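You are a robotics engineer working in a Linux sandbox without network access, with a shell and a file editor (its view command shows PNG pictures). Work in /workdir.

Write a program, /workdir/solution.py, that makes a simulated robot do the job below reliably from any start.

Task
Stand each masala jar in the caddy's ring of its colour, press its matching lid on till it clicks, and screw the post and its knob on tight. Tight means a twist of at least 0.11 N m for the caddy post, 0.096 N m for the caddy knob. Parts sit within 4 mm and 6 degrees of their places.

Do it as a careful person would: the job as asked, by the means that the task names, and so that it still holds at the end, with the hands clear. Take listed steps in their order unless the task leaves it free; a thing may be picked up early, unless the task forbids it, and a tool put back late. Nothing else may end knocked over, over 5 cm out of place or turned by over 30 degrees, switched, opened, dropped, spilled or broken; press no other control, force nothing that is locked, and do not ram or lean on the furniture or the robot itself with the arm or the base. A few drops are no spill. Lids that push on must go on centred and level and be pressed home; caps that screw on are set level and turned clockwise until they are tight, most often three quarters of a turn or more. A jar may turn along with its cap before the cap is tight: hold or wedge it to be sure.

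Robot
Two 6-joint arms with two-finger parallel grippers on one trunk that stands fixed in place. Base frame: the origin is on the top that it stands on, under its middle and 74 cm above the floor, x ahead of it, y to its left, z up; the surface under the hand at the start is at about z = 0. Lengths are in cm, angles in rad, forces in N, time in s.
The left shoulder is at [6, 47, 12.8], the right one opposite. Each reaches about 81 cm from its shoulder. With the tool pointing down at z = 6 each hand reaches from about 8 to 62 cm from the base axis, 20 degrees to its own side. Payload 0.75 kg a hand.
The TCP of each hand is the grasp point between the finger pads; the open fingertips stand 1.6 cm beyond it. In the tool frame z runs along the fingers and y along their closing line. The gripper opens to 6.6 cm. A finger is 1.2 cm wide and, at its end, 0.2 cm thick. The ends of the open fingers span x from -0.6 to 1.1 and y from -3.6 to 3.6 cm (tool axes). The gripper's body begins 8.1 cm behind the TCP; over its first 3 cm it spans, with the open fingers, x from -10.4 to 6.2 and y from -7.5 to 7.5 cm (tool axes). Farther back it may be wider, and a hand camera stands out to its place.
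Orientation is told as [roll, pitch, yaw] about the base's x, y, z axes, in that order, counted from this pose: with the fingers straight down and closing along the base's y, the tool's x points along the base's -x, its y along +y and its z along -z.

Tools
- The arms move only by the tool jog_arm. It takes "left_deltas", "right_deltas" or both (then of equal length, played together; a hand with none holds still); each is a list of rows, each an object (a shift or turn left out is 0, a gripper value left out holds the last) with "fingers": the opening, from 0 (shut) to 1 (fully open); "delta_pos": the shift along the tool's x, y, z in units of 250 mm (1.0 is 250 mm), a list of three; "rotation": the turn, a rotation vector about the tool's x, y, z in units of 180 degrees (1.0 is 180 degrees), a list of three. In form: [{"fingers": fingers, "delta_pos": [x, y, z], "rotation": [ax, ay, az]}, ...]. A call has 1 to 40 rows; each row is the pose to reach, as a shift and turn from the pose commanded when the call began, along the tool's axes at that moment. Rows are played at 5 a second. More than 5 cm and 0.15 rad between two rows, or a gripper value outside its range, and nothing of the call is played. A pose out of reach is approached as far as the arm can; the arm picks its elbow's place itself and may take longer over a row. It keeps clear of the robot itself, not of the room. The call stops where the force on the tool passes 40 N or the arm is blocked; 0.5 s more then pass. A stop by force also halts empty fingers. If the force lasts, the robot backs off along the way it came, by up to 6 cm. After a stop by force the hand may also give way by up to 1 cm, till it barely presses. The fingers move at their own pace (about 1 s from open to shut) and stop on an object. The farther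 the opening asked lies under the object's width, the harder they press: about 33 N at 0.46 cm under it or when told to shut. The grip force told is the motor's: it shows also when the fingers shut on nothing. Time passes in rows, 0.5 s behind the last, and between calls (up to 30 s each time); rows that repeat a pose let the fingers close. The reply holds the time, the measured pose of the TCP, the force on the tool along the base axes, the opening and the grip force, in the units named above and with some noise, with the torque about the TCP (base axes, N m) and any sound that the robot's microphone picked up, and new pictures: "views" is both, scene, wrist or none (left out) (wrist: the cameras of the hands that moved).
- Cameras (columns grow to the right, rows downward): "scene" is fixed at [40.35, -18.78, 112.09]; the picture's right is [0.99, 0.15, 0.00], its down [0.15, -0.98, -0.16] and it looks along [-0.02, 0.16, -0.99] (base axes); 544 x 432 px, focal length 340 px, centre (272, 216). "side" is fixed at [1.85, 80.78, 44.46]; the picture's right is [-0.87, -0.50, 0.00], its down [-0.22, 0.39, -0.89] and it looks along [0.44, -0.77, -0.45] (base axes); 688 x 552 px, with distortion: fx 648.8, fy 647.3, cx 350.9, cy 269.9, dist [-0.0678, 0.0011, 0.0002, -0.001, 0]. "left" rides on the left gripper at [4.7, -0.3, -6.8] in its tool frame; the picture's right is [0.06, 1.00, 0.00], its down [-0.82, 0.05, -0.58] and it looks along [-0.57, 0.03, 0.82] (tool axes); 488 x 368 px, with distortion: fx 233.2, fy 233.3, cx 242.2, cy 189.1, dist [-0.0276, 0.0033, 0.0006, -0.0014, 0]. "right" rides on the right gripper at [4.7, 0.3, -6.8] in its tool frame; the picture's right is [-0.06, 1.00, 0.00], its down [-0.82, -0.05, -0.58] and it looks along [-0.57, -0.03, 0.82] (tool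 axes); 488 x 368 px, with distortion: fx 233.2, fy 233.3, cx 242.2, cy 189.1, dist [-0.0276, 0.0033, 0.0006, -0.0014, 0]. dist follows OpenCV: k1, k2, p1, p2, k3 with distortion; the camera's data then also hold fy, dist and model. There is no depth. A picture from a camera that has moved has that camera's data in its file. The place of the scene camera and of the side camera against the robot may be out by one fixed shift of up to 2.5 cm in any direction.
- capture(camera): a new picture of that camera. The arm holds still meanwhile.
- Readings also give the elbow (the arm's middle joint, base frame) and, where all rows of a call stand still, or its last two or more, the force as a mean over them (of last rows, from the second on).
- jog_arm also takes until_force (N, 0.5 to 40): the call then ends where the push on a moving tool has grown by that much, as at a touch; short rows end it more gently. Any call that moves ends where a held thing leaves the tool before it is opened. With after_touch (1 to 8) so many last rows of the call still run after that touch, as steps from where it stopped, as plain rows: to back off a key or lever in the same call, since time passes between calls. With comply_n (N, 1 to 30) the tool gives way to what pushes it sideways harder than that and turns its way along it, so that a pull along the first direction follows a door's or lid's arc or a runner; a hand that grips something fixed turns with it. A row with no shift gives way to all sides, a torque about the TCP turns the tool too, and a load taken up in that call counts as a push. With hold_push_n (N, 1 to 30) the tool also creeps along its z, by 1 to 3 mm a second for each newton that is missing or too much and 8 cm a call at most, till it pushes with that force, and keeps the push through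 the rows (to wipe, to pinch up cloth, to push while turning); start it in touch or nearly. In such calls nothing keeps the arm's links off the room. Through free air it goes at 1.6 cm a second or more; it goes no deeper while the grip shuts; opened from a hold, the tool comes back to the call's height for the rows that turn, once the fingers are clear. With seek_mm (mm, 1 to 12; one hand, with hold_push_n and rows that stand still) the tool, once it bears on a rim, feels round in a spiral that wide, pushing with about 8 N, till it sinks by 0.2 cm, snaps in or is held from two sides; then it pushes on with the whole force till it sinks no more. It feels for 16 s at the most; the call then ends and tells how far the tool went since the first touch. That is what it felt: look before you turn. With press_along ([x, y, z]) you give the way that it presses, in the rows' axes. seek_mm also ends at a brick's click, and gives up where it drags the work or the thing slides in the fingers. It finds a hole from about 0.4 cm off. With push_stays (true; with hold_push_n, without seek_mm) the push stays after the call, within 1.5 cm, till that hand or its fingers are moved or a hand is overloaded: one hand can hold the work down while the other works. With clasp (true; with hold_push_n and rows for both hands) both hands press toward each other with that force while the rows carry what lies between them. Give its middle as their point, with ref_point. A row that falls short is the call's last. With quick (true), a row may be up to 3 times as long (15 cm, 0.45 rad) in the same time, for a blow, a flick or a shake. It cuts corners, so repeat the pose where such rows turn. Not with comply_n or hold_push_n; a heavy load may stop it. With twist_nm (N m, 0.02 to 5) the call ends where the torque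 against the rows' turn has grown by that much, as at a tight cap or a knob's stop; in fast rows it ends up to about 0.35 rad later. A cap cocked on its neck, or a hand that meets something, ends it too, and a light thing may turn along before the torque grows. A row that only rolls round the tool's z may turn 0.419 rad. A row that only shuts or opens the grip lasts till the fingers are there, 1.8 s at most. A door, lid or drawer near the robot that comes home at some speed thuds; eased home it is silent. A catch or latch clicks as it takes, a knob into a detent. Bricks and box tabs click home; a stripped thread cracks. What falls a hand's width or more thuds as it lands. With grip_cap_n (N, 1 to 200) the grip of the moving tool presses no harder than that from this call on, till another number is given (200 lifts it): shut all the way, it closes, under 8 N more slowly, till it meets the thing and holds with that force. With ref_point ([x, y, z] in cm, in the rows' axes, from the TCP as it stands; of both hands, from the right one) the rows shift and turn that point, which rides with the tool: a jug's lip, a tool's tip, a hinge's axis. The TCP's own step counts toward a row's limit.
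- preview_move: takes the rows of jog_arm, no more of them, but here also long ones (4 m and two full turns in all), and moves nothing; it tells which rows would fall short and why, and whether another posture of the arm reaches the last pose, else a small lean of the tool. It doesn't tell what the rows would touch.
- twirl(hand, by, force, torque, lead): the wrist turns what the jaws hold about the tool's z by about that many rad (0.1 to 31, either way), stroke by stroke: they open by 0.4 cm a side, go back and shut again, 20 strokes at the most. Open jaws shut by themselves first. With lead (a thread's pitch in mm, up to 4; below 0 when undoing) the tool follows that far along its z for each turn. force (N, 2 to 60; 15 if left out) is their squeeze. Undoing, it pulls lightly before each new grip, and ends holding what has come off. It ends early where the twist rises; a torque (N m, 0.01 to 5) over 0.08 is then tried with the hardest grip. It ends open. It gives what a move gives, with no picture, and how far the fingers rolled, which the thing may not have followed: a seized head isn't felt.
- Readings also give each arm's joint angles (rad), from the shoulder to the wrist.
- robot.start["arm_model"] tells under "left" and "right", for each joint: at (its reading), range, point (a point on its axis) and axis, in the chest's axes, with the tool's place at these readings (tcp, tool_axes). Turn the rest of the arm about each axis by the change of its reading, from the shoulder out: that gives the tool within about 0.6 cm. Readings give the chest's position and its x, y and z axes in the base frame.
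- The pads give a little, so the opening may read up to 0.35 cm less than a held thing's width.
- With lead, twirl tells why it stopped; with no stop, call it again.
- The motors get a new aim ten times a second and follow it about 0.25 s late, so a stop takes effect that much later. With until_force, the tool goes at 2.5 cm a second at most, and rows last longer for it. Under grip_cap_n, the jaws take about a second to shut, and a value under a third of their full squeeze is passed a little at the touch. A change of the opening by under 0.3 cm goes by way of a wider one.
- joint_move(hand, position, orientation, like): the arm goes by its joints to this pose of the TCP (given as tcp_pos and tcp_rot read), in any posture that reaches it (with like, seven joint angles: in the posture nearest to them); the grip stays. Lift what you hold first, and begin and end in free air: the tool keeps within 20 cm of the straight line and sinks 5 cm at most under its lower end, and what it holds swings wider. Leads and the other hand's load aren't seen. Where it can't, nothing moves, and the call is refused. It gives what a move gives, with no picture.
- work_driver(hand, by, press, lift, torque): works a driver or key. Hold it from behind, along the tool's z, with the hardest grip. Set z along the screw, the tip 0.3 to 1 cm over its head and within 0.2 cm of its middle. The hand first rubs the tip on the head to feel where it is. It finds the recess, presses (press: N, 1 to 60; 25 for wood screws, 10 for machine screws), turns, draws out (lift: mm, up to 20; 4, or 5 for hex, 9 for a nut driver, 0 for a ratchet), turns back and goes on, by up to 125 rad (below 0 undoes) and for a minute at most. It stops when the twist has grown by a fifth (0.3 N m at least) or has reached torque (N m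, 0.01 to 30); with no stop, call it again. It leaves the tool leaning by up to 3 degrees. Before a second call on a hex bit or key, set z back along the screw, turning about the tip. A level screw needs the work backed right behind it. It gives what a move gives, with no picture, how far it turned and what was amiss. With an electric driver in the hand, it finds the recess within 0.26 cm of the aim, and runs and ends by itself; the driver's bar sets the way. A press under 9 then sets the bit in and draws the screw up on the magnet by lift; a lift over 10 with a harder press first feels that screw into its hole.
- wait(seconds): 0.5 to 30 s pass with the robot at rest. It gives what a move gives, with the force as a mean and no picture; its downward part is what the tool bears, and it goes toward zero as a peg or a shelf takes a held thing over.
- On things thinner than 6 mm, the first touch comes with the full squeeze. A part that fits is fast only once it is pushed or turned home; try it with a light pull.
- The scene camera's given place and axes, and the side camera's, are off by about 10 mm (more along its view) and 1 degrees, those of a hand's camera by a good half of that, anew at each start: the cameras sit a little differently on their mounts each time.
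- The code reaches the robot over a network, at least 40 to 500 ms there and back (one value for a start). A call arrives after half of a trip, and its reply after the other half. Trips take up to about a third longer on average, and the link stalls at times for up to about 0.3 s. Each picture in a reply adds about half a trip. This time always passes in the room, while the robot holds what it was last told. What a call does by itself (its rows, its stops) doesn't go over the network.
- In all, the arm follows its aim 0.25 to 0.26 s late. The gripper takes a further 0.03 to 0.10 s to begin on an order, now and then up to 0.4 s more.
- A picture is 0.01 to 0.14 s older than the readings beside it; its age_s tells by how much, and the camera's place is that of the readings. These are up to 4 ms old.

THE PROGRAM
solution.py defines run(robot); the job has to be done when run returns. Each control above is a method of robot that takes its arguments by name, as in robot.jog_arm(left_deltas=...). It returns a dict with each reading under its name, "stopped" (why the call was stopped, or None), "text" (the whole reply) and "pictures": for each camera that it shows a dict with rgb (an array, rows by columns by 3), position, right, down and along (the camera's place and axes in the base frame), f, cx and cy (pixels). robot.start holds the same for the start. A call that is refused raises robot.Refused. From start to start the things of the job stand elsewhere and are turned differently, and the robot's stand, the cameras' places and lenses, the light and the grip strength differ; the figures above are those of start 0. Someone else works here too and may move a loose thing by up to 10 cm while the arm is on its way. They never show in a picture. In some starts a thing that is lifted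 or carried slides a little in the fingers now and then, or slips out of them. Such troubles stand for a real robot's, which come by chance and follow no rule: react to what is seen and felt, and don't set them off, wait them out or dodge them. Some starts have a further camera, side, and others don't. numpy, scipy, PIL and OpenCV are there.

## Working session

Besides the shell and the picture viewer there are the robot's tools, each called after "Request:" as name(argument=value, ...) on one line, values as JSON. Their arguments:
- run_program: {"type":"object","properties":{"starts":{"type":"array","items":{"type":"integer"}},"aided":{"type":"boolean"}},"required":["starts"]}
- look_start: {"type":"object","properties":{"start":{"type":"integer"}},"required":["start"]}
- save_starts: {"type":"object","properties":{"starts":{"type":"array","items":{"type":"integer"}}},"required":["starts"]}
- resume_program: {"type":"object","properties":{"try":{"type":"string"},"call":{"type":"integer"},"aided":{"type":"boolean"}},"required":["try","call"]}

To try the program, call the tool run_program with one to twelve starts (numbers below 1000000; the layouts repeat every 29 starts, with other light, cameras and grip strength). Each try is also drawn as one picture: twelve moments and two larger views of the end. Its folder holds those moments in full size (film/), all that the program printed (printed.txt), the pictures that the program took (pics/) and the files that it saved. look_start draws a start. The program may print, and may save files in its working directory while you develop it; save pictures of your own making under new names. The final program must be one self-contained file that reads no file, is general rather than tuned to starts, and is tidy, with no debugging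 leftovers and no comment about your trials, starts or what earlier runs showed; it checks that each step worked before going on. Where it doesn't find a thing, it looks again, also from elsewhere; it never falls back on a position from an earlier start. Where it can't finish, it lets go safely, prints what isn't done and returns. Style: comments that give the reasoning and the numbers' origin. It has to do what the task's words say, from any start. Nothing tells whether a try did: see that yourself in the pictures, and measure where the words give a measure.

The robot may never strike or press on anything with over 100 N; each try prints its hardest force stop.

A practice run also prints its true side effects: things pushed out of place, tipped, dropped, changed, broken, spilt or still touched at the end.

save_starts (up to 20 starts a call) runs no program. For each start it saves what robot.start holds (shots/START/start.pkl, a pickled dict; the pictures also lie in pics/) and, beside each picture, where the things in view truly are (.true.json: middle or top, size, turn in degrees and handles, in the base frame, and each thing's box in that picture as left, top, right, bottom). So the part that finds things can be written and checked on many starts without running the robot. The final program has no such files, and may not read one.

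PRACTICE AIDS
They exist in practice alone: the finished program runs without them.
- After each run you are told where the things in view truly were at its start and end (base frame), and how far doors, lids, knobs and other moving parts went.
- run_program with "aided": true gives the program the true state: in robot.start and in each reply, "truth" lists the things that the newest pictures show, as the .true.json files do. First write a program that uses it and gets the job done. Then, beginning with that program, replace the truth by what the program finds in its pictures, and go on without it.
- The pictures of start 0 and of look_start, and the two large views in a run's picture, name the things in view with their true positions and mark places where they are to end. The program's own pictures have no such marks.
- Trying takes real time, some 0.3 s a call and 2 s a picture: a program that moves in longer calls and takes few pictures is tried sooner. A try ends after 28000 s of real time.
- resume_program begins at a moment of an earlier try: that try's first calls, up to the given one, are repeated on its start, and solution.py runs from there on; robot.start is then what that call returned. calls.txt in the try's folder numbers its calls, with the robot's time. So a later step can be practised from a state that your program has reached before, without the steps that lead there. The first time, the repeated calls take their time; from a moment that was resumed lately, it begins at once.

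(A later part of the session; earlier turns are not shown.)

```bash
cd /workdir && cat src/e_find.py src/f_bench.py
```

```text
# ---------------------------------------------------------------- finding the parts

def edge_field(view):
    """Each pixel's edge direction as a doubled angle: near length 1 on a clear edge, 0 if plain."""
    smooth = cv2.GaussianBlur(view.lab, (0, 0), 0.7)
    gx, gy = (cv2.Sobel(smooth, cv2.CV_32F, *order) / 8 for order in ((1, 0), (0, 1)))
    xx, yy, xy = (cv2.GaussianBlur((a * b).sum(2), (0, 0), 0.8) for a, b in ((gx, gx), (gy, gy), (gx, gy)))
    grain = 1.2   # Lab units per pixel; the wood's grain and the sensor's noise stay below it
    return np.dstack([(xx - yy) / (xx + yy + grain ** 2), 2 * xy / (xx + yy + grain ** 2), view.clear])


def outline_match(view, field, shape, places):
    """For a part standing at each place: its outline's summed match with the edges, and the
    visible share, both as fractions of the whole outline."""
    match, share = np.zeros((2, len(places)), np.float32)
    away = view.eye - places
    band = np.round(np.hypot(away[:, 0], away[:, 1]) / 2)   # one outline serves 2 cm of distance
    shown = sample(view.clear, view.project(places + shape.height / 2 * UP)) > 0.5
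    shown &= (np.linalg.norm(away, axis=1) < 58) & (-away @ view.axes[:, 2] > 4)
    for ring in np.unique(band[shown]):
        chosen = shown & (band == ring)
        points, tangents = shape.outline(np.array([2 * ring + 0.1, 0, away[0, 2]]), 0.55)
        tangents /= np.linalg.norm(tangents, axis=1, keepdims=True)
        facing = turn(np.arctan2(away[chosen, 1], away[chosen, 0])[:, None] * UP)
        to_camera = (np.swapaxes(facing, 1, 2) @ view.axes).astype(np.float32)
        local = np.float32(points) @ to_camera - np.float32(away[chosen] @ view.axes)[:, None]
        along = np.float32(tangents) @ to_camera
        dx, dy = (along[..., i] * local[..., 2] - along[..., 2] * local[..., i] for i in (0, 1))
        cos, sin, clear = np.moveaxis(sample(field, view.pixels(local)), -1, 0)
        agreement = (cos * (dy * dy - dx * dx) - sin * 2 * dx * dy) / (dx * dx + dy * dy + 1e-9)
        match[chosen], share[chosen] = (agreement * clear).mean(1), clear.mean(1)
    return match, share


def scan(views, shapes, low, high):
    """Parts that stand on the table between two corners: (score, shape, place), best first.

    All views vote on one grid.  Where two finds overlap, the better one stays.
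    """
    pitch = min(view.eye[2] for view in views) / 90   # about 2.5 px
    grid = np.moveaxis(np.mgrid[low[0]:high[0]:pitch, low[1]:high[1]:pitch, 0.2:1], 0, -1)[:, :, 0]
    fields, finds = [edge_field(view) for view in views], []
    for shape in shapes:
        votes, weight = 0, 0.25   # a place seen only in part, or once, counts for less
        for view, field in zip(views, fields):
            match, share = (m.reshape(grid.shape[:2]) for m in outline_match(view, field, shape, grid.reshape(-1, 3)))
            votes, weight = votes + cv2.dilate(match, np.ones((3, 3))), weight + share
        score = cv2.GaussianBlur(votes / weight, (0, 0), 0.8)
        peaks = (score >= cv2.dilate(score, np.ones((9, 9)))) & (score > 0.2)
        finds += [(value, shape, place) for value, place in zip(score[peaks], grid[peaks])]
    kept = []
    for value, shape, place in sorted(finds, key=lambda find: -find[0]):
        if all(apart(place, other) > 0.9 * (shape.radius + rival.radius) for _, rival, other in kept):
            kept.append((value, shape, place))
    return kept


def find_wall(views, middle):
    """The x of the table's back edge, 34 to 40 cm behind the caddy: the line, to both sides of
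    the card, across which the colour changes most."""
    grid = np.moveaxis(np.mgrid[32:42:0.25, -60:61:2, 0:1], 0, -1)[:, :, 0]
    grid, change = grid[:, np.abs(grid[0, :, 1]) > 24] + middle * [1, 1, 0], 0
    for view in views:
        lab, clear = (sample(image, view.project(grid)) for image in (view.lab, view.clear))
        change = change + ((lab[4:] - lab[:-4]) * (clear[4:] * clear[:-4])[..., None]).sum(1)
    return grid[2 + np.linalg.norm(change, axis=1).argmax(), 0, 0]


def fit_close(view, shape, place):
    """A standing part in a view from between the fingers, where a guess that is 4 mm off already
    lies beyond the search windows."""
    best = max((fit_outline([view], shape.sharp_outline, place + shift, LEVEL, [0.2, 0.2, 0.2, 0, 0, 0], WIDE)
                for shift in np.mgrid[-1:2, -1:2, -1:2].reshape(3, -1).T * 0.35), key=lambda fit: fit.support)
    return fit_outline([view], shape.outline, best.place, LEVEL, [0.1, 0.1, 0.1, 0, 0, 0], (3, 2, 2))


def colour_misses(views, white, shape, place, axes=LEVEL):
    """How far a part's colour is from each of the eight, on a wheel of hue with white in its middle."""
    inside = np.vstack([circles(z * UP[None], 0.7 * np.interp(z, shape.z, shape.r), 12)[0]
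                        for z in np.linspace(0.1, 0.9, 7) * shape.height])
    rgb = seen_colour(views, place + inside @ axes.T) / white
    hue, saturation, _ = cv2.cvtColor(np.float32(rgb / rgb.max())[None, None], cv2.COLOR_RGB2HSV)[0, 0]
    wheel = [0 if own is None else (0.8 if colour == "pink" else 1) * np.exp(2j * np.radians(own))
             for colour, own in HUES.items()]
    return np.abs(min(saturation / 0.47, 1) * np.exp(1j * np.radians(hue)) - np.array(wheel))


# ---------------------------------------------------------------- the bench, and room to move

TRAY_RIM = 1.8   # the height of the two trays that flank the caddy


class Part:
    """One of the 18 parts: where its foot was last seen, and its seat in the caddy's frame."""

    def __init__(self, shape, colour=None):
        self.shape, self.colour = shape, colour
        self.name = f"{colour} {shape.name}" if colour else shape.name
        self.place, self.axes = None, LEVEL
        self.seat = None    # measured once it is mounted
        self.fast = False   # clicked on or caught by its thread: it must not be lifted any more
        self.blanks = []    # places where a close look did not find it
        self.troubles = 0


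def hand_points(opening):
    """Corners of the fingers and of the gripper's body in the tool frame, each with a radius."""
    points = []
    for mirror in (-1, 1):
        # A finger widens and thickens from its tip up: x from, x to, thickness, z.
        for x0, x1, thickness, z in [(-0.3, 0.8, 0.14, 1.62), (-0.6, 1.1, 0.75, 0.3), (-1.1, 1.35, 1.35, -1),
                                     (-2, 2, 2.4, -3.3), (-2.7, 2.7, 3, -5.5)]:
            points += [(x, mirror * (opening / 2 + thickness), z, 0) for x in (x0, x1)]
        # The rail, the camera on the +x side and the block on the -x side.
        points += [(x, mirror * y, z, 0.7) for x, y, z in [
            (3, 7.5, -8.1), (-3, 7.5, -8.1), (0, 7.5, -11), (3, 4, -8.1), (-3, 4, -8.1), (3, 1, -8.1),
            (6.2, 1.2, -6.2), (-7, 2.5, -10), (-10.4, 2.5, -9.5), (-12, 2.5, -14)]]
    return np.array(points + [(0, 0, -HAND, 5)])


class Bench:
    """What stands round the arms."""

    def __init__(self, middle):
        self.caddy = self.middle = middle   # the caddy starts midway between the table's ends
        self.wall = middle[0] + 34          # as near as it can be, till it is measured
        self.parts = ([Part(shape, colour) for shape in (JAR, LID) for colour in COLOURS]
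                      + [Part(POST), Part(KNOB)])

    def part(self, shape, colour=None):
        return next(part for part in self.parts if part.shape is shape and part.colour == colour)

    def base(self, part):
        """The part that this one is mounted on; None for those that stand on the caddy itself."""
        below = {LID: JAR, KNOB: POST}.get(part.shape)
        return below and self.part(below, part.colour)

    def furniture_room(self, points):
        """Distance to the walls at the table's right and back edges, and to the instruction card,
        which leans back by 35 degrees."""
        x, y, z = np.moveaxis(points - [self.wall, self.middle[1], 0], -1, 0)
        card = np.maximum.reduce([np.abs(y) - 22, 0.82 * (-21 - x) + 0.57 * z, z - 25])
        return np.minimum.reduce([62.5 + y, -x, card])

    def is_table(self, place):
        """Whether a loose part could stand there."""
        return (self.furniture_room(place) > 0 and place[1] < self.middle[1] + 63 and apart(place, self.caddy) > PLATE.radius + 1
                and apart(place, UP) > 6 and all(apart(place, s) > 11 for s in SHOULDER.values()))

    def room(self, points, radii, skip, doubt=0.0):
        """Least distance of balls (along the last axis) from everything but the part `skip`.

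        Round things count as upright cylinders, loose ones `doubt` wider than they are.  With
        any doubt, the rim of a tray may be anywhere.
        """
        posts = [(0, 0, 2.5, 200), (0, 0, 5.5, 6), (*self.caddy[:2], PLATE.radius + doubt, RING_TOP)]
        # The arms' feet and shoulders, with the margin that the robot itself keeps from them.
        posts += [(*s[:2], r, top) for s in SHOULDER.values() for r, top in [(11, 3), (8.8, 19)]]
        posts += [(*part.place[:2], r + doubt, part.place[2] + z) for part in self.parts
                  if part is not skip and part.place is not None for r, z in part.shape.tiers]
        posts = np.array(posts + [(0, 0, 200, TRAY_RIM)] * (doubt > 0))
        gaps = np.maximum(apart(points[..., None, :], posts) - posts[:, 2], points[..., 2:] - posts[:, 3])
        return (np.minimum(gaps.min(-1), self.furniture_room(points)) - radii).min(-1)

    def elbow_room(self, arm, poses):
        """For each pose, the room round the elbow, whose housing stands out 7.3 cm.  It swings
        back toward the wall when the hand comes near its shoulder."""
        joints = [inverse(arm.side, *pose) for pose in poses]
        return self.furniture_room(np.array(
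            [arm.shoulder + about_z(q[0]) @ about_y(q[1] + CRANK)[:, 2] * UPPER_ARM for q in joints])) - 7.3

    def arm_room(self, arm, poses, opening, skip, doubt=0.0, load=np.zeros((0, 4))):
        """For each pose, the room round the hand, what it carries and the elbow."""
        balls = np.vstack([hand_points(opening), load])
        points = np.array([tcp + balls[:, :3] @ axes.T for tcp, axes in poses])
        return np.minimum(self.room(points, balls[:, 3], skip, doubt), self.elbow_room(arm, poses))

    def free_spot(self, part):
        """Where both arms reach and a part can wait: the bare strip in front of the caddy."""
        spots = np.mgrid[11:26, -22:23, 0:1].reshape(3, -1).T
        spots = spots[(spots[:, 0] < 18) | (np.abs(spots[:, 1]) <= 10)] + self.middle * [0, 1, 0]   # clear of the trays
        room = self.room(spots[:, None] + UP, part.shape.radius, part)
        farther = np.max([apart(spots, shoulder) for shoulder in SHOULDER.values()], 0)
        return spots[np.argmax(np.minimum(room, 4) + 0.15 * np.minimum(room, 9) - 0.15 * farther)]


# ---------------------------------------------------------------- how to hold a part

LEANS = np.array([-0.45, -0.3, -0.15, 0, 0.06, 0.12, 0.18, 0.25, 0.35, 0.45, 0.55])


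def pinch_point(shape):
    """The tool frame's point that goes to a part's axis: the middle of the pads' tips, or the
    wrist's own axis for a part that is to be screwed."""
    return np.array([0.0 if shape in (POST, KNOB) else 0.25, 0, 1.2])


def grip_pose(shape, place, axes):
    return place + shape.pinch * UP - axes @ pinch_point(shape), axes


def look_pose(shape, place, axes):
    """From where a part is measured before it is gripped: just above it, and 6 cm back."""
    return grip_pose(shape, place + (shape.height - shape.pinch + 1.4) * UP - 6 * axes[:, 2], axes)


def gape(width):
    """The opening with which the fingers go round a part."""
    return min(1.4 * width + 1.3, OPEN)


def grips(bench, arm, part, place, rise):
    """For each of LEANS, the cost of the best yaw to hold the part at a place, and that yaw.

    The tool leans about the closing line only, so that both pads meet the part at one height.
    The hand must be able to rise straight up from there by `rise`.
    """
    yaws = bearing(place - arm.shoulder) + np.radians(np.arange(-140, 141, 10))
    costs = np.full((len(LEANS), len(yaws)), np.inf)
    for i, lean in enumerate(LEANS):
        for j, yaw in enumerate(yaws):
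            tcp, axes = grip_pose(part.shape, place, tool_axes(yaw, lean))
            poses = [(tcp, axes), (tcp + rise * UP, axes)]
            stretch, q = arm.stretch(*poses[1]), np.array([inverse(arm.side, *pose) for pose in poses])
            if stretch < 0 and ((q > JOINT_LOW + 0.12) & (q < JOINT_HIGH - 0.12)).all():
                room = min(bench.arm_room(arm, poses, gape(part.shape.width), part).min(),
                           bench.arm_room(arm, [look_pose(part.shape, place, axes)], OPEN, part)[0])
                costs[i, j] = (4 * lean ** 2 + 0.12 * q[0, 5] ** 2 + 0.15 * max(stretch + 2, 0) ** 2
                               + 2 * max(1.5 - room, 0) ** 2 + 20 * max(0.4 - room, 0))
    return costs.min(1), yaws[costs.argmin(1)]
```

```bash
cd /workdir && sed -n 1,350p src/g_job.py
```

```text
# ---------------------------------------------------------------- looking for things

# Poses from which an arm's camera covers its half of the table: bearing from the shoulder (toward
# the middle), distance, height, turn and lean of the tool.  The elbow stays clear of the walls.
OVERVIEW = [(1.2, 38, 30, -1.2, -0.4), (0.2, 43, 30, -1.6, -0.4), (0.3, 29, 30, -2, -0.4), (0.2, 28, 30, 0, -0.2),
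            (0.2, 47, 26, 0, 0), (0, 38, 30, 1.2, -0.4), (-0.2, 28, 30, 2, -0.4), (0.8, 33, 30, 1.6, -0.4)]

RISES = (0, 2, 4, 6, 9, 13)   # what a way may begin or end with, to get over things

# For each shape: the height of its seat above what it is mounted on (caddy, jar, caddy, post),
# how far above the seat it first touches, the height of its foot when carried over the caddy,
# and the shape that takes it.
SEATS = {JAR: (1.2, 1.6, 9.8, RING), LID: (5.9, 0.5, 12.2, JAR),
         POST: (1.79, 1.3, 14.3, HUB), KNOB: (10.5, 1.05, 16.0, POST)}
THREADS = {POST: 0.33, KNOB: 0.57}   # how far they sink while they are turned, at 1 mm a turn
TIGHT = 0.24   # N m: twice what the task asks, as the reading is in doubt by 0.05 and more


class Job:
    def __init__(self, robot):
        self.robot, self.bench = robot, None
        self.arms = [Arm(robot, side) for side in SHOULDER]

    def get_ready(self):
        """Find the caddy, calibrate each arm on it and find the parts."""
        _, place, axes = max((search_caddy(View(self.robot.start["pictures"][camera]), np.array([36, 0, 0]), 21)
                              for camera in ("left", "right", "scene")), key=lambda found: found[0])
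        self.arms[1].swing(*self.parking(self.arms[1]))
        for count, arm in enumerate(self.arms * 3):
            place, axes = self.calibrate(arm, place, axes)
            arm.swing(*self.parking(arm))
            arm.parked = True
            if count > 0 and self.align():
                break
        else:
            raise Trouble("the two arms do not agree on where the caddy is")
        self.bench = Bench(self.arms[0].caddy[0])
        finds = []
        for nudge in (0, 1):   # a part that is not known could be knocked over
            if any(part.place is None for part in self.bench.parts):
                left, right = (self.overview(arm, nudge) for arm in self.arms)
                self.bench.wall = find_wall(left + right, self.bench.middle) - 0.5
                finds += self.finds(self.arms[0], left) + self.finds(self.arms[1], right)
                self.allot(finds, self.bench.parts)

    def align(self):
        """An arm alone cannot tell the offset of its first joint.  The caddy lies where the two
        arms' distances meet; they must then agree on its turn, or it was moved meanwhile."""
        left, right = (apart(arm.caddy[0], arm.shoulder) for arm in self.arms)
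        x, y, _ = SHOULDER["left"]
        across = (right ** 2 - left ** 2) / (4 * y)
        place = np.array([x + np.sqrt(max(left ** 2 - (y - across) ** 2, 0)), across, 0])
        offsets = [bearing(place - arm.shoulder) - bearing(arm.caddy[0] - arm.shoulder) for arm in self.arms]
        turns = [about_z(offset) @ arm.caddy[1] for offset, arm in zip(offsets, self.arms)]
        if np.abs(offsets).max() > 0.1 or abs(bearing(turns[0].T @ turns[1][:, 0])) > 0.03:
            return False
        for arm, offset, axes in zip(self.arms, offsets, turns):
            arm.offsets[0] += offset
            arm.caddy = place + arm.caddy[0] * UP, axes
        return True

    @staticmethod
    def calibrate(arm, place, axes):
        """Calibrate an arm; if that fails, look for the caddy anew, from elsewhere each time."""
        for twist in (0.4, -0.4, None):
            try:
                arm.calibrate(place, axes)
                return arm.caddy
            except Trouble as trouble:
                if twist is None:
                    raise
                print(f"Looking for the caddy again: {trouble}.")
            arm.offsets, arm.mount = np.zeros(6), arm.given_mount
            yaw = bearing([36, 0, 0] - arm.shoulder)
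            view = arm.swing(arm.shoulder * [1, 1, 0] + 42 * heading(yaw) + 28 * UP, tool_axes(yaw + twist, 0.2), look=True)
            _, place, axes = search_caddy(view, np.array([36, 0, 0]), 24)

    def overview(self, arm, nudge=0.0):
        """Views that cover this arm's half of the table."""
        self.use(arm)
        inward, views = -np.sign(arm.shoulder[1]), []
        for direction, distance, height, twist, lean in OVERVIEW:
            yaw = inward * (direction + 0.2 * nudge)
            pose = arm.within_reach(arm.shoulder * [1, 1, 0] + (distance + 5 * nudge) * heading(yaw) + height * UP,
                                    tool_axes(yaw + inward * twist, lean))
            views.append(arm.swing(*pose, look=True) if views else self.travel(arm, *pose, fingers=OPEN, look=True))
        return views

    def finds(self, arm, views):
        """What stands on this arm's half of the table: score, shape, place and colour misses."""
        for view, (shape, place, axes) in itertools.product(views, self.mounted(arm)):
            view.mask(shape.hull(place, axes))
        inward = -np.sign(arm.shoulder[1])
        sides = sorted([8 * inward, self.bench.middle[1] - 63 * inward])
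        return [(score, shape, place, colour_misses(views, arm.white, shape, place))
                for score, shape, place in scan(views, list(SEATS), (3, sides[0]), (self.bench.wall, sides[1]))
                if score > 0.45 and self.bench.is_table(place)]

    def allot(self, finds, parts):
        """Share out the finds among the parts by shape and colour, each find once."""
        finds = [find for find in finds
                 if not any(other[0] > find[0] and apart(other[2], find[2]) < 3 for other in finds)]
        costs = np.zeros((len(parts), len(finds) + len(parts)))   # a part may also stay unfound
        for i, part in enumerate(parts):
            for j, (score, shape, place, misses) in enumerate(finds):
                miss = misses[COLOURS.index(part.colour)] if part.colour else 0
                fits = shape is part.shape and (not part.colour or miss < misses.min() + 0.25)
                stayed = part.place is not None and apart(part.place, place) < 2
                blanks = sum(apart(blank, place) < 2 for blank in part.blanks)
                costs[i, j] = 0.5 * miss - score - 0.2 * stayed + 0.25 * blanks if fits else 1
        for i, j in zip(*linear_sum_assignment(costs)):
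            if j < len(finds):
                parts[i].place, parts[i].axes = finds[j][2], LEVEL

    def search(self, part):
        """Look over the whole table for a part, if need be a second time from other poses."""
        last = self.bench.middle if part.place is None else part.place
        part.place, part.fast = None, False
        for nudge in (0, 1):
            for arm in sorted(self.arms, key=lambda arm: apart(arm.shoulder, last)):
                self.allot(self.finds(arm, self.overview(arm, nudge)), [
                    p for p in self.bench.parts if p.seat is None and (p.place is None or p.place[1] * arm.shoulder[1] > 0)])
                if part.place is not None:
                    return
        raise Trouble(f"the {part.name} is not to be seen on the table")

    def spot(self, arm, part, view):
        """Measure a part in a close view: at its seat if it was left there, or else wherever it
        stands within 13 cm of its last place."""
        if part.place[2] > 0.9:
            guesses = [self.goal_of(arm, part) + 0.2 * UP] * self.measure_caddy(arm, view)
        else:
            others = [p.place for p in self.bench.parts if p is not part and p.place is not None]
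            guesses = [place for score, _, place in scan([view], [part.shape], part.place - 13, part.place + 13)[:6]
                       if score > 0.35 and self.bench.is_table(place) and all(apart(place, p) > 2.5 for p in others)]
            guesses.sort(key=lambda place: apart(place, part.place) > 1.5)
        for place in guesses:
            fit = fit_outline([view], part.shape.outline, place, LEVEL, [0.5, 0.5, 0.3, 0, 0, 0], (6, 5, 4, 3, 2, 2))
            misses = colour_misses([view], arm.white, part.shape, fit.place)
            if fit.support > 0.5 and (not part.colour or misses[COLOURS.index(part.colour)] < misses.min() + 0.2):
                part.place, part.axes = fit.place, LEVEL
                return True
        return False

    def mounted(self, arm, caddy=None):
        """Shape, place and axes of the caddy's pieces and all that stands in it, as this arm measures them."""
        place, axes = caddy or arm.caddy
        pieces = [(PLATE, np.zeros(3)), (HUB, PLATE.height * UP)] + [(RING, ring + PLATE.height * UP) for ring in RINGS]
        pieces += [(part.shape, part.seat) for part in self.bench.parts if part.seat is not None]
        return [(shape, place + axes @ seat, axes) for shape, seat in pieces]

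    @staticmethod
    def hiding(things):
        """A test of which points some things hide from an eye."""
        def hidden(eye, points):
            covered = np.zeros(len(points), bool)
            for shape, place, axes in things:
                covered |= shape.blocks(axes.T @ (eye - place), (points - place) @ axes, 0.1)
            return covered
        return hidden

    def fit_caddy(self, arm, view, place, axes, in_front):
        """Fit the caddy, with all that is mounted in it, to a view."""
        things, outline = self.mounted(arm, (place, axes)), []
        for own in things:
            points, tangents = own[0].outline(axes.T @ (view.eye - own[1]), 0.4)
            points = own[1] + points @ axes.T
            shown = ~self.hiding([thing for thing in [*things[1:], *in_front] if thing is not own])(view.eye, points)
            outline.append(np.hstack([(points[shown] - place) @ axes, tangents[shown]]))
        outline = np.hsplit(np.vstack(outline), 2)
        return fit_outline([view], lambda eye: outline, place, axes, [0.4, 0.4, 0.2, 0, 0, 0.03], WIDE)

    def measure_caddy(self, arm, view, in_front=()):
        """Find the caddy in a view, where it was or within 12 cm of there; tells whether it shows."""
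        tops = [RING_TOP if self.bench.part(JAR, colour).seat is None else SEATS[JAR][0] + JAR.height
                for colour in COLOURS]
        maps = colour_maps(view)
        if arm.load:
            in_front = [(arm.load.shape, view.tcp + view.tool @ arm.foot, view.tool @ arm.load_axes)]

        def guesses():
            yield arm.caddy
            _, place, axes = search_caddy(view, arm.caddy[0], 12, tops)
            for shift in [np.zeros(3), *(0.6 * heading(k * np.pi / 3) for k in range(6))]:
                yield place + shift, axes

        for guess in guesses():
            fit = self.fit_caddy(arm, view, *guess, in_front)
            # Its outline is the same every 45 degrees, so the colours have to agree as well.
            colours = ring_score(view, maps, np.tile(fit.place, (8, 1)),
                                 turn(np.arange(8)[:, None] * np.pi / 4 * UP) @ fit.axes, tops)
            if fit.support > 0.48 and fit.count > 30 and colours.argmax() == 0:
                self.caddy_at(arm, fit.place, fit.axes)
                return True
        return False

    def caddy_at(self, arm, place, axes):
        """Note the caddy's pose.  The other arm keeps its own measure unless the caddy was moved."""
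        for other in self.arms:
            if other is arm or apart(other.caddy[0], place) > 0.8 or abs(bearing(other.caddy[1].T @ axes[:, 0])) > 0.04:
                other.caddy = place, axes
        self.bench.caddy = place
        for part in self.bench.parts:
            if part.seat is not None:
                part.place = place + axes @ part.seat

    def look_over(self, arm, place, attempt):
        """A view of a place from well above it; each attempt looks from another side."""
        yaw = bearing(place - arm.shoulder) + (0, 0.9, -0.9)[attempt % 3]
        return self.travel(arm, *self.roomy(arm, place * [1, 1, 0] - 5 * heading(yaw) + 25 * UP, tool_axes(yaw)),
                           look=True)

    def find_caddy(self, arm):
        if not any(self.measure_caddy(arm, self.look_over(arm, arm.caddy[0], attempt)) for attempt in range(3)):
            raise Trouble("the caddy is not to be seen")

    def measure_load(self, arm, view, first=False):
        """See how the part sits in the fingers now.  It may have slid or swung between the pads,
        but it stays midway between them and square to them."""
        shape = arm.load.shape
        if not arm.holds:
            raise Trouble(f"the {arm.load.name} is not in the fingers, which read {arm.opening} cm")
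        own, hidden = arm.own_view(), self.hiding(self.mounted(arm)[1:])
        pinch = shape.pinch * UP   # the fit runs in the tool frame, about the pinched point

        def fit(outline, start, slid, swung, slack, windows=WIDE):
            def centred(eye):
                points, tangents = outline(eye + pinch)
                return points - pinch, tangents

            return fit_outline([own], centred, start.place - slid * view.tool[2], about_y(swung) @ start.axes,
                               [slack[0], 0.02, slack[1], slack[2] / 5, slack[2], 0], windows,
                               lambda eye, points: hidden(view.eye, view.tcp + points @ view.tool.T))

        last = Fit(arm.foot + arm.load_axes @ pinch, arm.load_axes)
        slides = sorted(np.arange(-1, shape.height - shape.pinch + 0.3, 0.5), key=abs)
        if shape in THREADS:
            # The knob's round outline shows no swing; the post's foot does, but not over the hub's rim.
            best = max((fit(shape.sharp_outline, last, slid, 0, (0.07 if first else 0.02, 0.3, 0)) for slid in slides),
                       key=lambda found: found.support)
            if first and shape is POST:
                best = max((fit(shape.outline, best, 0, swung, (0.1, 0.1, 0.05), WIDE[3:]) for swung in (0, -0.1, 0.1)),
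                           key=lambda found: found.support)
        else:
            best = fit(shape.outline, last, 0, 0, (0.01, 0.01, 0.003), (2, 2))
            needed = best.support + (0 if first else 0.1)   # a pose that was measured is not given up lightly
            for swung, slid in itertools.product((0, -0.15, 0.15), slides):
                if best.support < 0.75 or first and swung == slid == 0:
                    moved = fit(shape.outline, last, slid, swung, (0.3, 0.3, 0.1))
                    if moved.support > max(needed, best.support):
                        best = moved
        if best.support < 0.4:
            raise Trouble(f"the {arm.load.name} does not show in the fingers as it should")
        arm.foot, arm.load_axes = best.place - best.axes @ pinch, best.axes
        return shape, view.tcp + view.tool @ arm.foot, view.tool @ arm.load_axes

    # ------------------------------------------------------------ moving

    @staticmethod
    def parking(arm):
        return arm.shoulder * [1, 1, 0] + [30, 0, 23], tool_axes(0)

    def use(self, arm):
        """Get the other arm out of this one's way (both, for None)."""
        for other in self.arms:
            if other is not arm and not other.parked:
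                self.travel(other, *self.parking(other))
            other.parked = other is not arm

    def park(self):
        self.use(None)

    def roomy(self, arm, tcp, axes):
        """The pose nearest to this one that is within reach and has 2 cm of room."""
        poses = [arm.within_reach(tcp + shift, axes)
                 for shift in np.mgrid[-9:10:3, -9:10:3, 0:7:3].reshape(3, -1).T]
        room = self.bench.arm_room(arm, poses, OPEN, None)
        return poses[np.argmax(np.minimum(room, 2) - [0.05 * np.linalg.norm(pose[0] - tcp) for pose in poses])]

    def travel(self, arm, tcp, axes, **options):
        """Go up, across and down, by the least detour that leaves 2 cm of room."""
        ends = [arm.to_true(*arm.aim), (tcp, axes)]

        def raised(end, by):
            return arm.within_reach(end[0] + by * UP, end[1]) if by else end

        best = (np.inf,)
        for detour in sorted(itertools.product(RISES, RISES, (0, 6, 12)), key=sum):
            if best[0] <= 0.03 * sum(detour):
                break
            first, last = map(raised, ends, detour)
            route = [first, *arm.arc(first, last, detour[2])]
            # 2.5 cm of doubt cover the gaps between rows and the places known only roughly.
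            room = self.bench.arm_room(arm, route, OPEN, arm.load, 2.5, arm.load_points()).min()
            best = min(best, (max(2 - room, 0) + 0.03 * sum(detour), detour, route), key=lambda choice: choice[0])
        _, detour, route = best
        up, down = ([raised(end, by / 2)] if by > 5 else [] for end, by in zip(ends, detour))
        # The arm follows late and cuts corners, so it stays a row longer in each.
        return arm.move(*up, route[0], *route, route[-1], *down, (tcp, axes), **options)

    @staticmethod
    def upright(arm, axes):
        """The tool axes nearest to these in which the held part stands upright."""
        return turn(np.cross(axes @ arm.load_axes[:, 2], UP)) @ axes

    # ------------------------------------------------------------ picking up and putting down

    def seat_of(self, part):
        """Where the part's foot belongs, in the caddy's frame."""
        base = self.bench.base(part)
        below = base.seat if base else RINGS[COLOURS.index(part.colour)] if part.colour else np.zeros(3)
        return below + SEATS[part.shape][0] * UP

    def goal_of(self, arm, part):
        return arm.caddy[0] + arm.caddy[1] @ self.seat_of(part)

    def seat_grips(self, arm, part):
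        goal = self.goal_of(arm, part)
        if part.shape not in THREADS:
            return grips(self.bench, arm, part, goal, SEATS[part.shape][2] - 1.5 - goal[2])
        costs, yaws = grips(self.bench, arm, part, goal, 3)   # the spare reach is needed for rolling
        return costs + 40 * np.abs(LEANS), yaws   # a leaning wrist is bad at screwing

    def plan(self, part):
        """The arm, lean and two yaws for the part's next trip, and the waiting spot if it has to
        change hands or grip on the way.  A part keeps its lean from one end of a trip to the other."""
        if part.fast:   # it only has to be gripped again where it is
            _, arm, k, yaws = min(((costs.min(), arm, costs.argmin(), yaws) for arm in self.arms
                                   for costs, yaws in [self.seat_grips(arm, part)]), key=lambda plan: plan[0])
            return arm, LEANS[k], yaws[k], yaws[k], None
        spot = self.bench.free_spot(part)
        picks, seats, waits = ([find(arm) for arm in self.arms] for find in (
            lambda arm: grips(self.bench, arm, part, part.place, 6), lambda arm: self.seat_grips(arm, part),
            lambda arm: grips(self.bench, arm, part, spot, 6)))
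        second_trip = 2 + min((wait[0] + seat[0]).min() for wait, seat in zip(waits, seats))
        plans = []
        for arm, pick, seat, wait in zip(self.arms, picks, seats, waits):
            for end, extra, place in [(seat, 0, None), (wait, second_trip, spot)]:
                costs = pick[0] + end[0] + extra
                k = costs.argmin()
                plans.append((costs[k], arm, LEANS[k], pick[1][k], end[1][k], place))
        best = min(plans, key=lambda plan: plan[0])
        if best[0] > 30:
            raise Trouble(f"no hand can get at the {part.name} and its seat")
        return best[1:]

    def pick(self, arm, part, axes):
        """Grip a part.  Returns False if it stands elsewhere than planned for."""
```

```bash
cd /workdir && sed -n 351,700p src/g_job.py
```

```text
        shape, planned = part.shape, part.place
        over = shape.height - shape.pinch + 1.4   # lifts the fingertips 1 cm above the part
        tcp, _ = look_pose(shape, part.place, axes)
        view = self.travel(arm, *arm.within_reach(tcp, axes), fingers=OPEN, look=True)
        if not self.spot(arm, part, view):
            view = self.travel(arm, *self.roomy(arm, tcp + 10 * UP - 4 * axes[:, 2], axes), look=True)
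            if not self.spot(arm, part, view):
                part.blanks.append(planned)
                self.search(part)
            return False
        if apart(part.place, planned) > 3:
            return False
        point = pinch_point(shape)
        arm.move(arm.within_reach(*grip_pose(shape, part.place + (over + 1.5) * UP, axes)), fingers=gape(shape.width))
        view = arm.steer(point, part.place + (shape.pinch + over) * UP, axes, look=True)
        fit = fit_outline([view], shape.outline, part.place, LEVEL, [0.2, 0.2, 0.1, 0, 0, 0], (8, 6, 4, 3, 2, 2))
        if fit.support < 0.4:
            return False
        part.place = fit.place
        goal = part.place + shape.pinch * UP
        arm.centre(point, goal, axes, 0.3)
        arm.steer(point, goal + 0.6 * UP, axes)
        arm.steer(point, goal, axes)
        if arm.at(point)[2] > goal[2] + 0.2:
            arm.steer(point, goal, axes)
        arm.centre(point, goal, axes, 0.15, 2)
        self.grip(arm, part)
        return True

    @staticmethod
    def grip(arm, part):
        arm.move(fingers=0)
        if abs(arm.opening - part.shape.width) > 0.4:
            raise Trouble(f"the fingers shut to {arm.opening} cm, which is not the {part.name}'s width")
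        tcp, axes = arm.pose
        arm.clicked = False
        arm.load, arm.foot, arm.load_axes = part, axes.T @ (part.place - tcp) * [1, 0, 1], axes.T

    def let_go(self, arm):
        """Open, draw the fingers clear of the part and look at it."""
        part, shape = arm.load, arm.load.shape
        part.place, part.axes = arm.at(arm.foot), LEVEL
        threaded = shape in THREADS   # their height shows best from between the fingers
        close = arm.move(fingers=gape(shape.width), look=threaded)
        arm.load = None
        _, (tcp, axes) = way = arm.rise(shape.height - shape.pinch + 2.5)
        return arm.move(*way, arm.within_reach(tcp - 4 * axes[:, 2], axes), look=not threaded) or close

    def put_down(self, arm, spot, axes):
        """Stand the held part on the table."""
        part = arm.load
        view = self.travel(arm, spot + 3 * UP - axes @ arm.foot, axes, look=True)
        try:
            self.measure_load(arm, view, first=True)
        except Trouble:   # a part that shows badly is set down as it was gripped
            if not arm.holds:
                raise
        axes = self.upright(arm, axes)
        for gap in (1.0, 0.2, -0.15):
            arm.steer(arm.foot, arm.at(arm.foot) * [1, 1, 0] + gap * UP, axes)
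        self.spot(arm, part, self.let_go(arm))

    # ------------------------------------------------------------ mounting

    def base_of(self, arm, part):
        """The mounted thing that takes the part, and all the others that may hide it."""
        shape, things = SEATS[part.shape][3], self.mounted(arm)[1:]
        base = min((thing for thing in things if thing[0] is shape), key=lambda t: apart(t[1], self.goal_of(arm, part)))
        return base, [thing for thing in things if thing is not base]

    def vantage(self, arm, axes):
        """Where to stop with the load so that the camera sees most of what takes it, and from close by."""
        (shape, place, _), others = self.base_of(arm, arm.load)
        over = place * [1, 1, 0] + SEATS[arm.load.shape][2] * UP - axes @ arm.foot
        poses = [arm.within_reach(over + shift, axes) for shift in np.mgrid[-8:9:2, -8:9:2, 0:1].reshape(3, -1).T]
        rooms = self.bench.arm_room(arm, poses, arm.opening, arm.load, 0, arm.load_points())
        own, scores = arm.own_view(), []
        for (tcp, _), room in zip(poses, rooms):
            eye = tcp + axes @ arm.mount[0]
            points = shape.outline(eye - place, 0.5)[0]
            points = place + points[points[:, 2] > 0.7 * min(shape.height, 9) - 1.5]   # its upper part counts
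            load = arm.load.shape, tcp + axes @ arm.foot, axes @ arm.load_axes
            shown = (sample(own.clear, own.project((points - tcp) @ axes)) > 0.5) & ~self.hiding([load, *others])(eye, points)
            scores.append(shown.mean() - 0.02 * apart(tcp, over) - 0.02 * apart(eye, place) - max(1.5 - room, 0))
        for _ in range(arm.load.troubles):   # a new attempt looks from elsewhere
            taken = poses[np.argmax(scores)][0]
            scores = [score - 0.3 * (apart(tcp, taken) < 5) for score, (tcp, _) in zip(scores, poses)]
        return poses[np.argmax(scores)]

    def bring_over(self, arm, axes):
        """Carry the held part to just above its seat; returns the seat's place and the tool's axes."""
        part = arm.load
        _, entry, carried, _ = SEATS[part.shape]
        planned = self.goal_of(arm, part)
        view = self.travel(arm, *self.vantage(arm, axes), look=True)
        load = self.measure_load(arm, view, first=True)
        if not self.measure_caddy(arm, view):
            self.find_caddy(arm)
            raise Trouble("the caddy did not show where it was")
        if apart(self.goal_of(arm, part), planned) > 2.5:
            raise Trouble("the caddy has been moved")
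        # Jars have 2 mm of play in their rings, so what takes the part is measured by itself.
        (shape, place, _), others = self.base_of(arm, part)
        fit = fit_outline([view], shape.outline, place, LEVEL, [0.2, 0.2, 0.03, 0, 0, 0],
                          (8, 6, 4, 3, 2, 2), self.hiding([*others, load]))
        goal = self.goal_of(arm, part) + (fit.place - place) * [1, 1, 0] * (fit.support > 0.45)
        seat, axes = arm.caddy[1].T @ (goal - arm.caddy[0]), self.upright(arm, axes)
        arm.move(*(arm.within_reach(goal * [1, 1, 0] + height * UP - axes @ arm.foot, axes)
                   for height in np.linspace(carried, goal[2] + entry + 2, 4)[[0, 0, 1, 2, 3]]))
        for _ in range(3):   # once more if the part has slid on the way down
            foot, view = arm.foot, arm.steer(arm.foot, goal + (entry + 1.1) * UP, axes, look=True)
            # The calibration shifts by up to 4 mm with the posture; the caddy round the load shows by how much.
            fit = self.fit_caddy(arm, view, *arm.caddy, [self.measure_load(arm, view)])
            if fit.support > 0.45:
                goal = fit.place + fit.axes @ seat
            axes = self.upright(arm, axes)
            if np.linalg.norm(arm.foot - foot) < 0.3:
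                break
        arm.steer(arm.foot, goal + (entry + 0.4) * UP, axes)
        arm.centre(arm.foot, goal, axes, 0.06 if part.shape in THREADS else 0.1)
        return goal, axes

    @staticmethod
    def bear_down(arm, over, axes, floor, push=5):
        """Lower the held part in steps of about 4 N till it bears the push, or has passed the floor.
        Each step mends the sideways drift of the one before."""
        for _ in range(7):
            if arm.push < push and arm.at(arm.foot)[2] > floor:
                arm.steer(arm.foot, np.r_[over[:2], arm.at(arm.foot)[2] - 0.5], axes)

    def stand_jar(self, arm, goal, axes):
        """Lower the jar into its ring; if it meets the rim, lift it and try 1.5 mm to each side."""
        for k in range(5):
            over = goal + 0.15 * (k > 0) * heading(bearing(arm.shoulder - goal) + k * np.pi / 2)
            if k:
                arm.steer(arm.foot, over + (SEATS[JAR][1] + 0.4) * UP, axes)
            self.bear_down(arm, over, axes, goal[2] + 0.15, 7)
            if arm.at(arm.foot)[2] < goal[2] + 0.5:
                return
        raise Trouble(f"the {arm.load.name} rests on its ring's rim")

    def press_lid(self, arm, goal, axes):
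        """Press in steps of 2 to 4 N till the click is heard, which takes up to 20 N."""
        arm.steer(arm.foot, goal + 0.15 * UP, axes)
        for _ in range(14):
            if not arm.clicked and arm.push < 26:
                arm.steer(arm.foot, np.r_[goal[:2], arm.at(arm.foot)[2] - 0.5], axes)
        if not arm.clicked:
            raise Trouble(f"the {arm.load.name} did not click")
        arm.load.fast = True

    def find_thread(self, arm, goal, axes):
        """Lower the part onto its stud.  The hole is found within 1 mm only; a part that rests on
        the stud's tip slides in when it is turned to and fro under a light push."""
        sunk = goal[2] + (SEATS[arm.load.shape][1] + THREADS[arm.load.shape]) / 2   # between tip and thread
        for k in range(18):
            over = goal + 0.06 * np.sqrt(k) * heading(2.4 * k)   # a sunflower spiral, out to 2.5 mm
            arm.centre(arm.foot, over, axes, 0.06, 1)
            self.bear_down(arm, over, axes, sunk)
            if arm.at(arm.foot)[2] < sunk:
                self.bear_down(arm, arm.at(arm.foot), axes, goal[2] - 0.3)
                # It may just have slid in the fingers, and would fall over when they open.
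                _, foot, _ = self.measure_load(arm, arm.move(look=True))
                if foot[2] < sunk and apart(foot, goal) < 0.4 and arm.push > 2:
                    arm.load.fast = True
                    return axes
                break
            axes = about_z(-arm.roll(arm.foot, axes, 0.5 if k % 2 else -0.5)) @ axes
        raise Trouble(f"the {arm.load.name} did not find its stud")

    @staticmethod
    def turn_room(arm, point, axes, sense):
        """How far the hand can roll about a point of its frame, clockwise (1) or back (-1)."""
        aim, aim_axes = arm.to_true(*arm.aim)
        pivot, sag, angle = aim + aim_axes @ point, aim_axes @ axes.T, 0.0
        while angle < 5:
            turned = sag @ about_z(-sense * (angle + 0.1)) @ axes
            pose = pivot - turned @ point, turned
            if arm.stretch(*pose) > 0.2 or sense * inverse(arm.side, *pose)[5] > 2.5:
                break
            angle += 0.1
        return angle

    @staticmethod
    def draw_in(arm, axes):
        """A leaning wrist drags the caddy about with every stroke.  If an upright one cannot reach
        the held part, rather slide the caddy nearer once; a centimetre or two will do."""
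        foot = arm.at(arm.foot)
        short = arm.stretch(*grip_pose(arm.load.shape, foot + 0.4 * UP, FINGERS_DOWN))
        if short > 0:
            arm.centre(arm.foot, foot - (short + 0.5) * heading(bearing(foot - arm.shoulder)), axes, 0.2)

    def regrip(self, arm, goal):
        """Open, roll back, see where the part stands and grip it again, with the wrist upright."""
        part, shape, point = arm.load, arm.load.shape, pinch_point(arm.load.shape)
        part.place = arm.at(arm.foot)
        part.place[2] = goal[2] + np.clip(part.place[2] - goal[2], 0.1, THREADS[shape] - 0.1)
        arm.move(fingers=gape(shape.width))
        arm.load, axes = None, tool_axes(bearing(arm.pose[1][:, 1]) - np.pi / 2)
        pinch = (shape.pinch + 0.4) * UP   # the freed hand sags, and its pads must not miss the knob's head
        axes = about_z(-arm.roll(point, axes, -self.turn_room(arm, point, axes, -1),
                                 (arm.at(point) - part.place - pinch)[2])) @ axes
        fit = fit_close(arm.steer(point, part.place + pinch, axes, look=True), shape, part.place)
        if fit.support < 0.25:
            raise Trouble(f"the {part.name} does not stand on its stud")
        if fit.support > 0.4:
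            part.place = fit.place
        self.caddy_at(arm, np.r_[part.place[:2], arm.caddy[0][2]], arm.caddy[1])   # turning drags it a little
        for _ in range(4):
            if abs(arm.at(point) - part.place - pinch)[2] > 0.5 or tilt(-arm.pose[1]) > 0.02:
                arm.steer(point, part.place + pinch, axes)
        arm.centre(point, part.place, axes, 0.08, 3)
        self.grip(arm, part)
        return axes

    def tighten(self, arm, axes):
        """Creep on to the thread's end; returns whether the part is tight, and the tool's axes.

        Over the last half radian the thread's drag grows to 0.17 N m.  At its end the twist jumps
        by 0.25 N m a step, and near 0.45 N m the caddy would turn along although it is pushed down.
        """
        self.bear_down(arm, arm.at(arm.foot), axes, arm.at(arm.foot)[2] - 0.4)
        twists = []
        while len(twists) < 6 or len(twists) < 20 and np.median(twists[-3:]) > 0.05:
            axes = about_z(-arm.roll(arm.foot, axes, 0.03, rest=3)) @ axes
            twists.append(arm.twist)
            if arm.twist > TIGHT:
                return True, axes
        # The pads may slip first.  On the thin post a weak grip slips early; the knob's twist then
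        # finishes it, as that passes through the post's thread as well.
        return sorted(twists)[-4] > (0.09 if arm.load.shape is POST else 0.18), axes

    def screw(self, arm, goal, axes):
        """Turn the part stroke by stroke till its thread begins to drag, then tighten it."""
        part, turned = arm.load, 0
        while turned < 2 * np.pi * THREADS[part.shape] / 0.1 + 25:
            room = self.turn_room(arm, arm.foot, axes, 1)
            angle = arm.roll(arm.foot, axes, room, room / (2 * np.pi) * 0.1, twist_nm=0.09)   # 1 mm of pitch
            drags, turned = angle < room or arm.twist > 0.07, turned + max(angle, 2)
            self.draw_in(arm, about_z(-angle) @ axes)
            axes = self.regrip(arm, goal)
            if drags:
                tight, axes = self.tighten(arm, axes)
                if tight:
                    return
        raise Trouble(f"the {part.name} turns without getting tight")

    def check_seat(self, arm, part, view):
        """Measure the part against the caddy, and count it as mounted if it sits as the task asks."""
        for attempt in range(3):
            self.measure_caddy(arm, view, [(part.shape, part.place, LEVEL)])
            others = [thing for thing in self.mounted(arm) if thing[0] is RING or apart(thing[1], part.place) > 3]
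            fit = fit_outline([view], part.shape.outline, part.place, LEVEL, [0.2, 0.2, 0.2, 0.05, 0.05, 0],
                              (8, 6, 5, 4, 3, 2, 2), self.hiding(others))
            seat = arm.caddy[1].T @ (fit.place - arm.caddy[0])
            miss = seat - self.seat_of(part)
            if fit.support > 0.4 and np.linalg.norm(miss) < 0.4 and tilt(fit.axes) < np.radians(5):
                part.seat = seat - miss[2] * UP   # its height is better known from what it rests on
                return
            if attempt < 2:
                yaw = bearing(part.place - arm.shoulder) + (0.6, -0.6)[attempt]
                pose = look_pose(part.shape, part.place + 2 * UP, tool_axes(yaw, 0.25))
                view = self.travel(arm, *self.roomy(arm, *pose), fingers=OPEN, look=True)
        raise Trouble(f"the {part.name} seems to sit {np.linalg.norm(miss):.1f} cm and "
                      f"{np.degrees(tilt(fit.axes)):.0f} degrees off")

    # ------------------------------------------------------------ the whole job

    def trip(self, part):
        """Take a part to its seat, or to where the next trip can take it from."""
        if part.place is None:
            self.search(part)
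        arm, lean, pick_yaw, end_yaw, spot = self.plan(part)
        self.use(arm)
        arm.lean, planned = lean, tool_axes(end_yaw, lean)
        if self.pick(arm, part, tool_axes(pick_yaw, lean)):
            if spot is None:
                self.mount(arm, part, planned)
            else:
                self.put_down(arm, spot, planned)
        arm.lean = None

    def mount(self, arm, part, planned):
        goal, axes = (part.place, planned) if part.fast else self.bring_over(arm, planned)
        if part.shape is JAR:
            self.stand_jar(arm, goal, axes)
        elif part.shape is LID:
            arm.clicked = part.fast
            self.press_lid(arm, goal, axes)
        else:
            self.screw(arm, self.goal_of(arm, part) if part.fast else goal,
                       axes if part.fast else self.find_thread(arm, goal, axes))
        self.check_seat(arm, part, self.let_go(arm))

    def recover(self):
        """After a trip that broke off: get the hand up and empty, with its part set down safely."""
        for arm in self.arms:
            if arm.lean is None:
                continue
            arm.move()
            part = arm.load
            if arm.holds and not part.fast:
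                arm.move(*arm.rise(np.clip(SEATS[part.shape][2] - arm.at(arm.foot)[2], 0, 3)))   # off its seat
                spot = self.bench.free_spot(part)
                yaw = grips(self.bench, arm, part, spot, 6)[1][np.abs(LEANS - arm.lean).argmin()]
                self.put_down(arm, spot, tool_axes(yaw, arm.lean))
            else:
                if part and not part.fast:
                    part.place = None
                arm.load = None
                arm.move(fingers=gape(arm.opening))
                arm.move(*arm.rise(np.clip(22 - arm.pose[0][2], 0, 7)))
            arm.lean = None

    def assemble(self):
        for part in self.order():
            base = self.bench.base(part)
            for _ in range(10):
                if part.seat is not None or base and base.seat is None:
                    break
                try:
                    self.recover()
                    self.trip(part)
                except Trouble as trouble:
                    part.troubles += 1
                    print(f"Trying again: {trouble}.")

    def order(self):
        """Jars, lids, post, knob.  The rings that are hardest to reach come first, while a
        leaning hand still has room."""
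        place, axes = self.arms[0].caddy
        colours = sorted(COLOURS, key=lambda colour: -min(
            apart(place + axes @ RINGS[COLOURS.index(colour)], shoulder) for shoulder in SHOULDER.values()))
        return ([self.bench.part(shape, colour) for shape in (JAR, LID) for colour in colours]
                + [self.bench.part(POST), self.bench.part(KNOB)])


def run(robot):
    job = Job(robot)
    for step in (job.get_ready, job.assemble, job.recover, job.park):
        try:
            step()
        except Trouble as trouble:
            print(f"Giving up: {trouble}.")
            if step == job.get_ready:
                print("Not done: all of the job.")
                return
    left = [part.name for part in job.bench.parts if part.seat is None]
    print(f"Not done: {', '.join(left)}." if left else "Done: jars, lids, post and knob are in place.")
```

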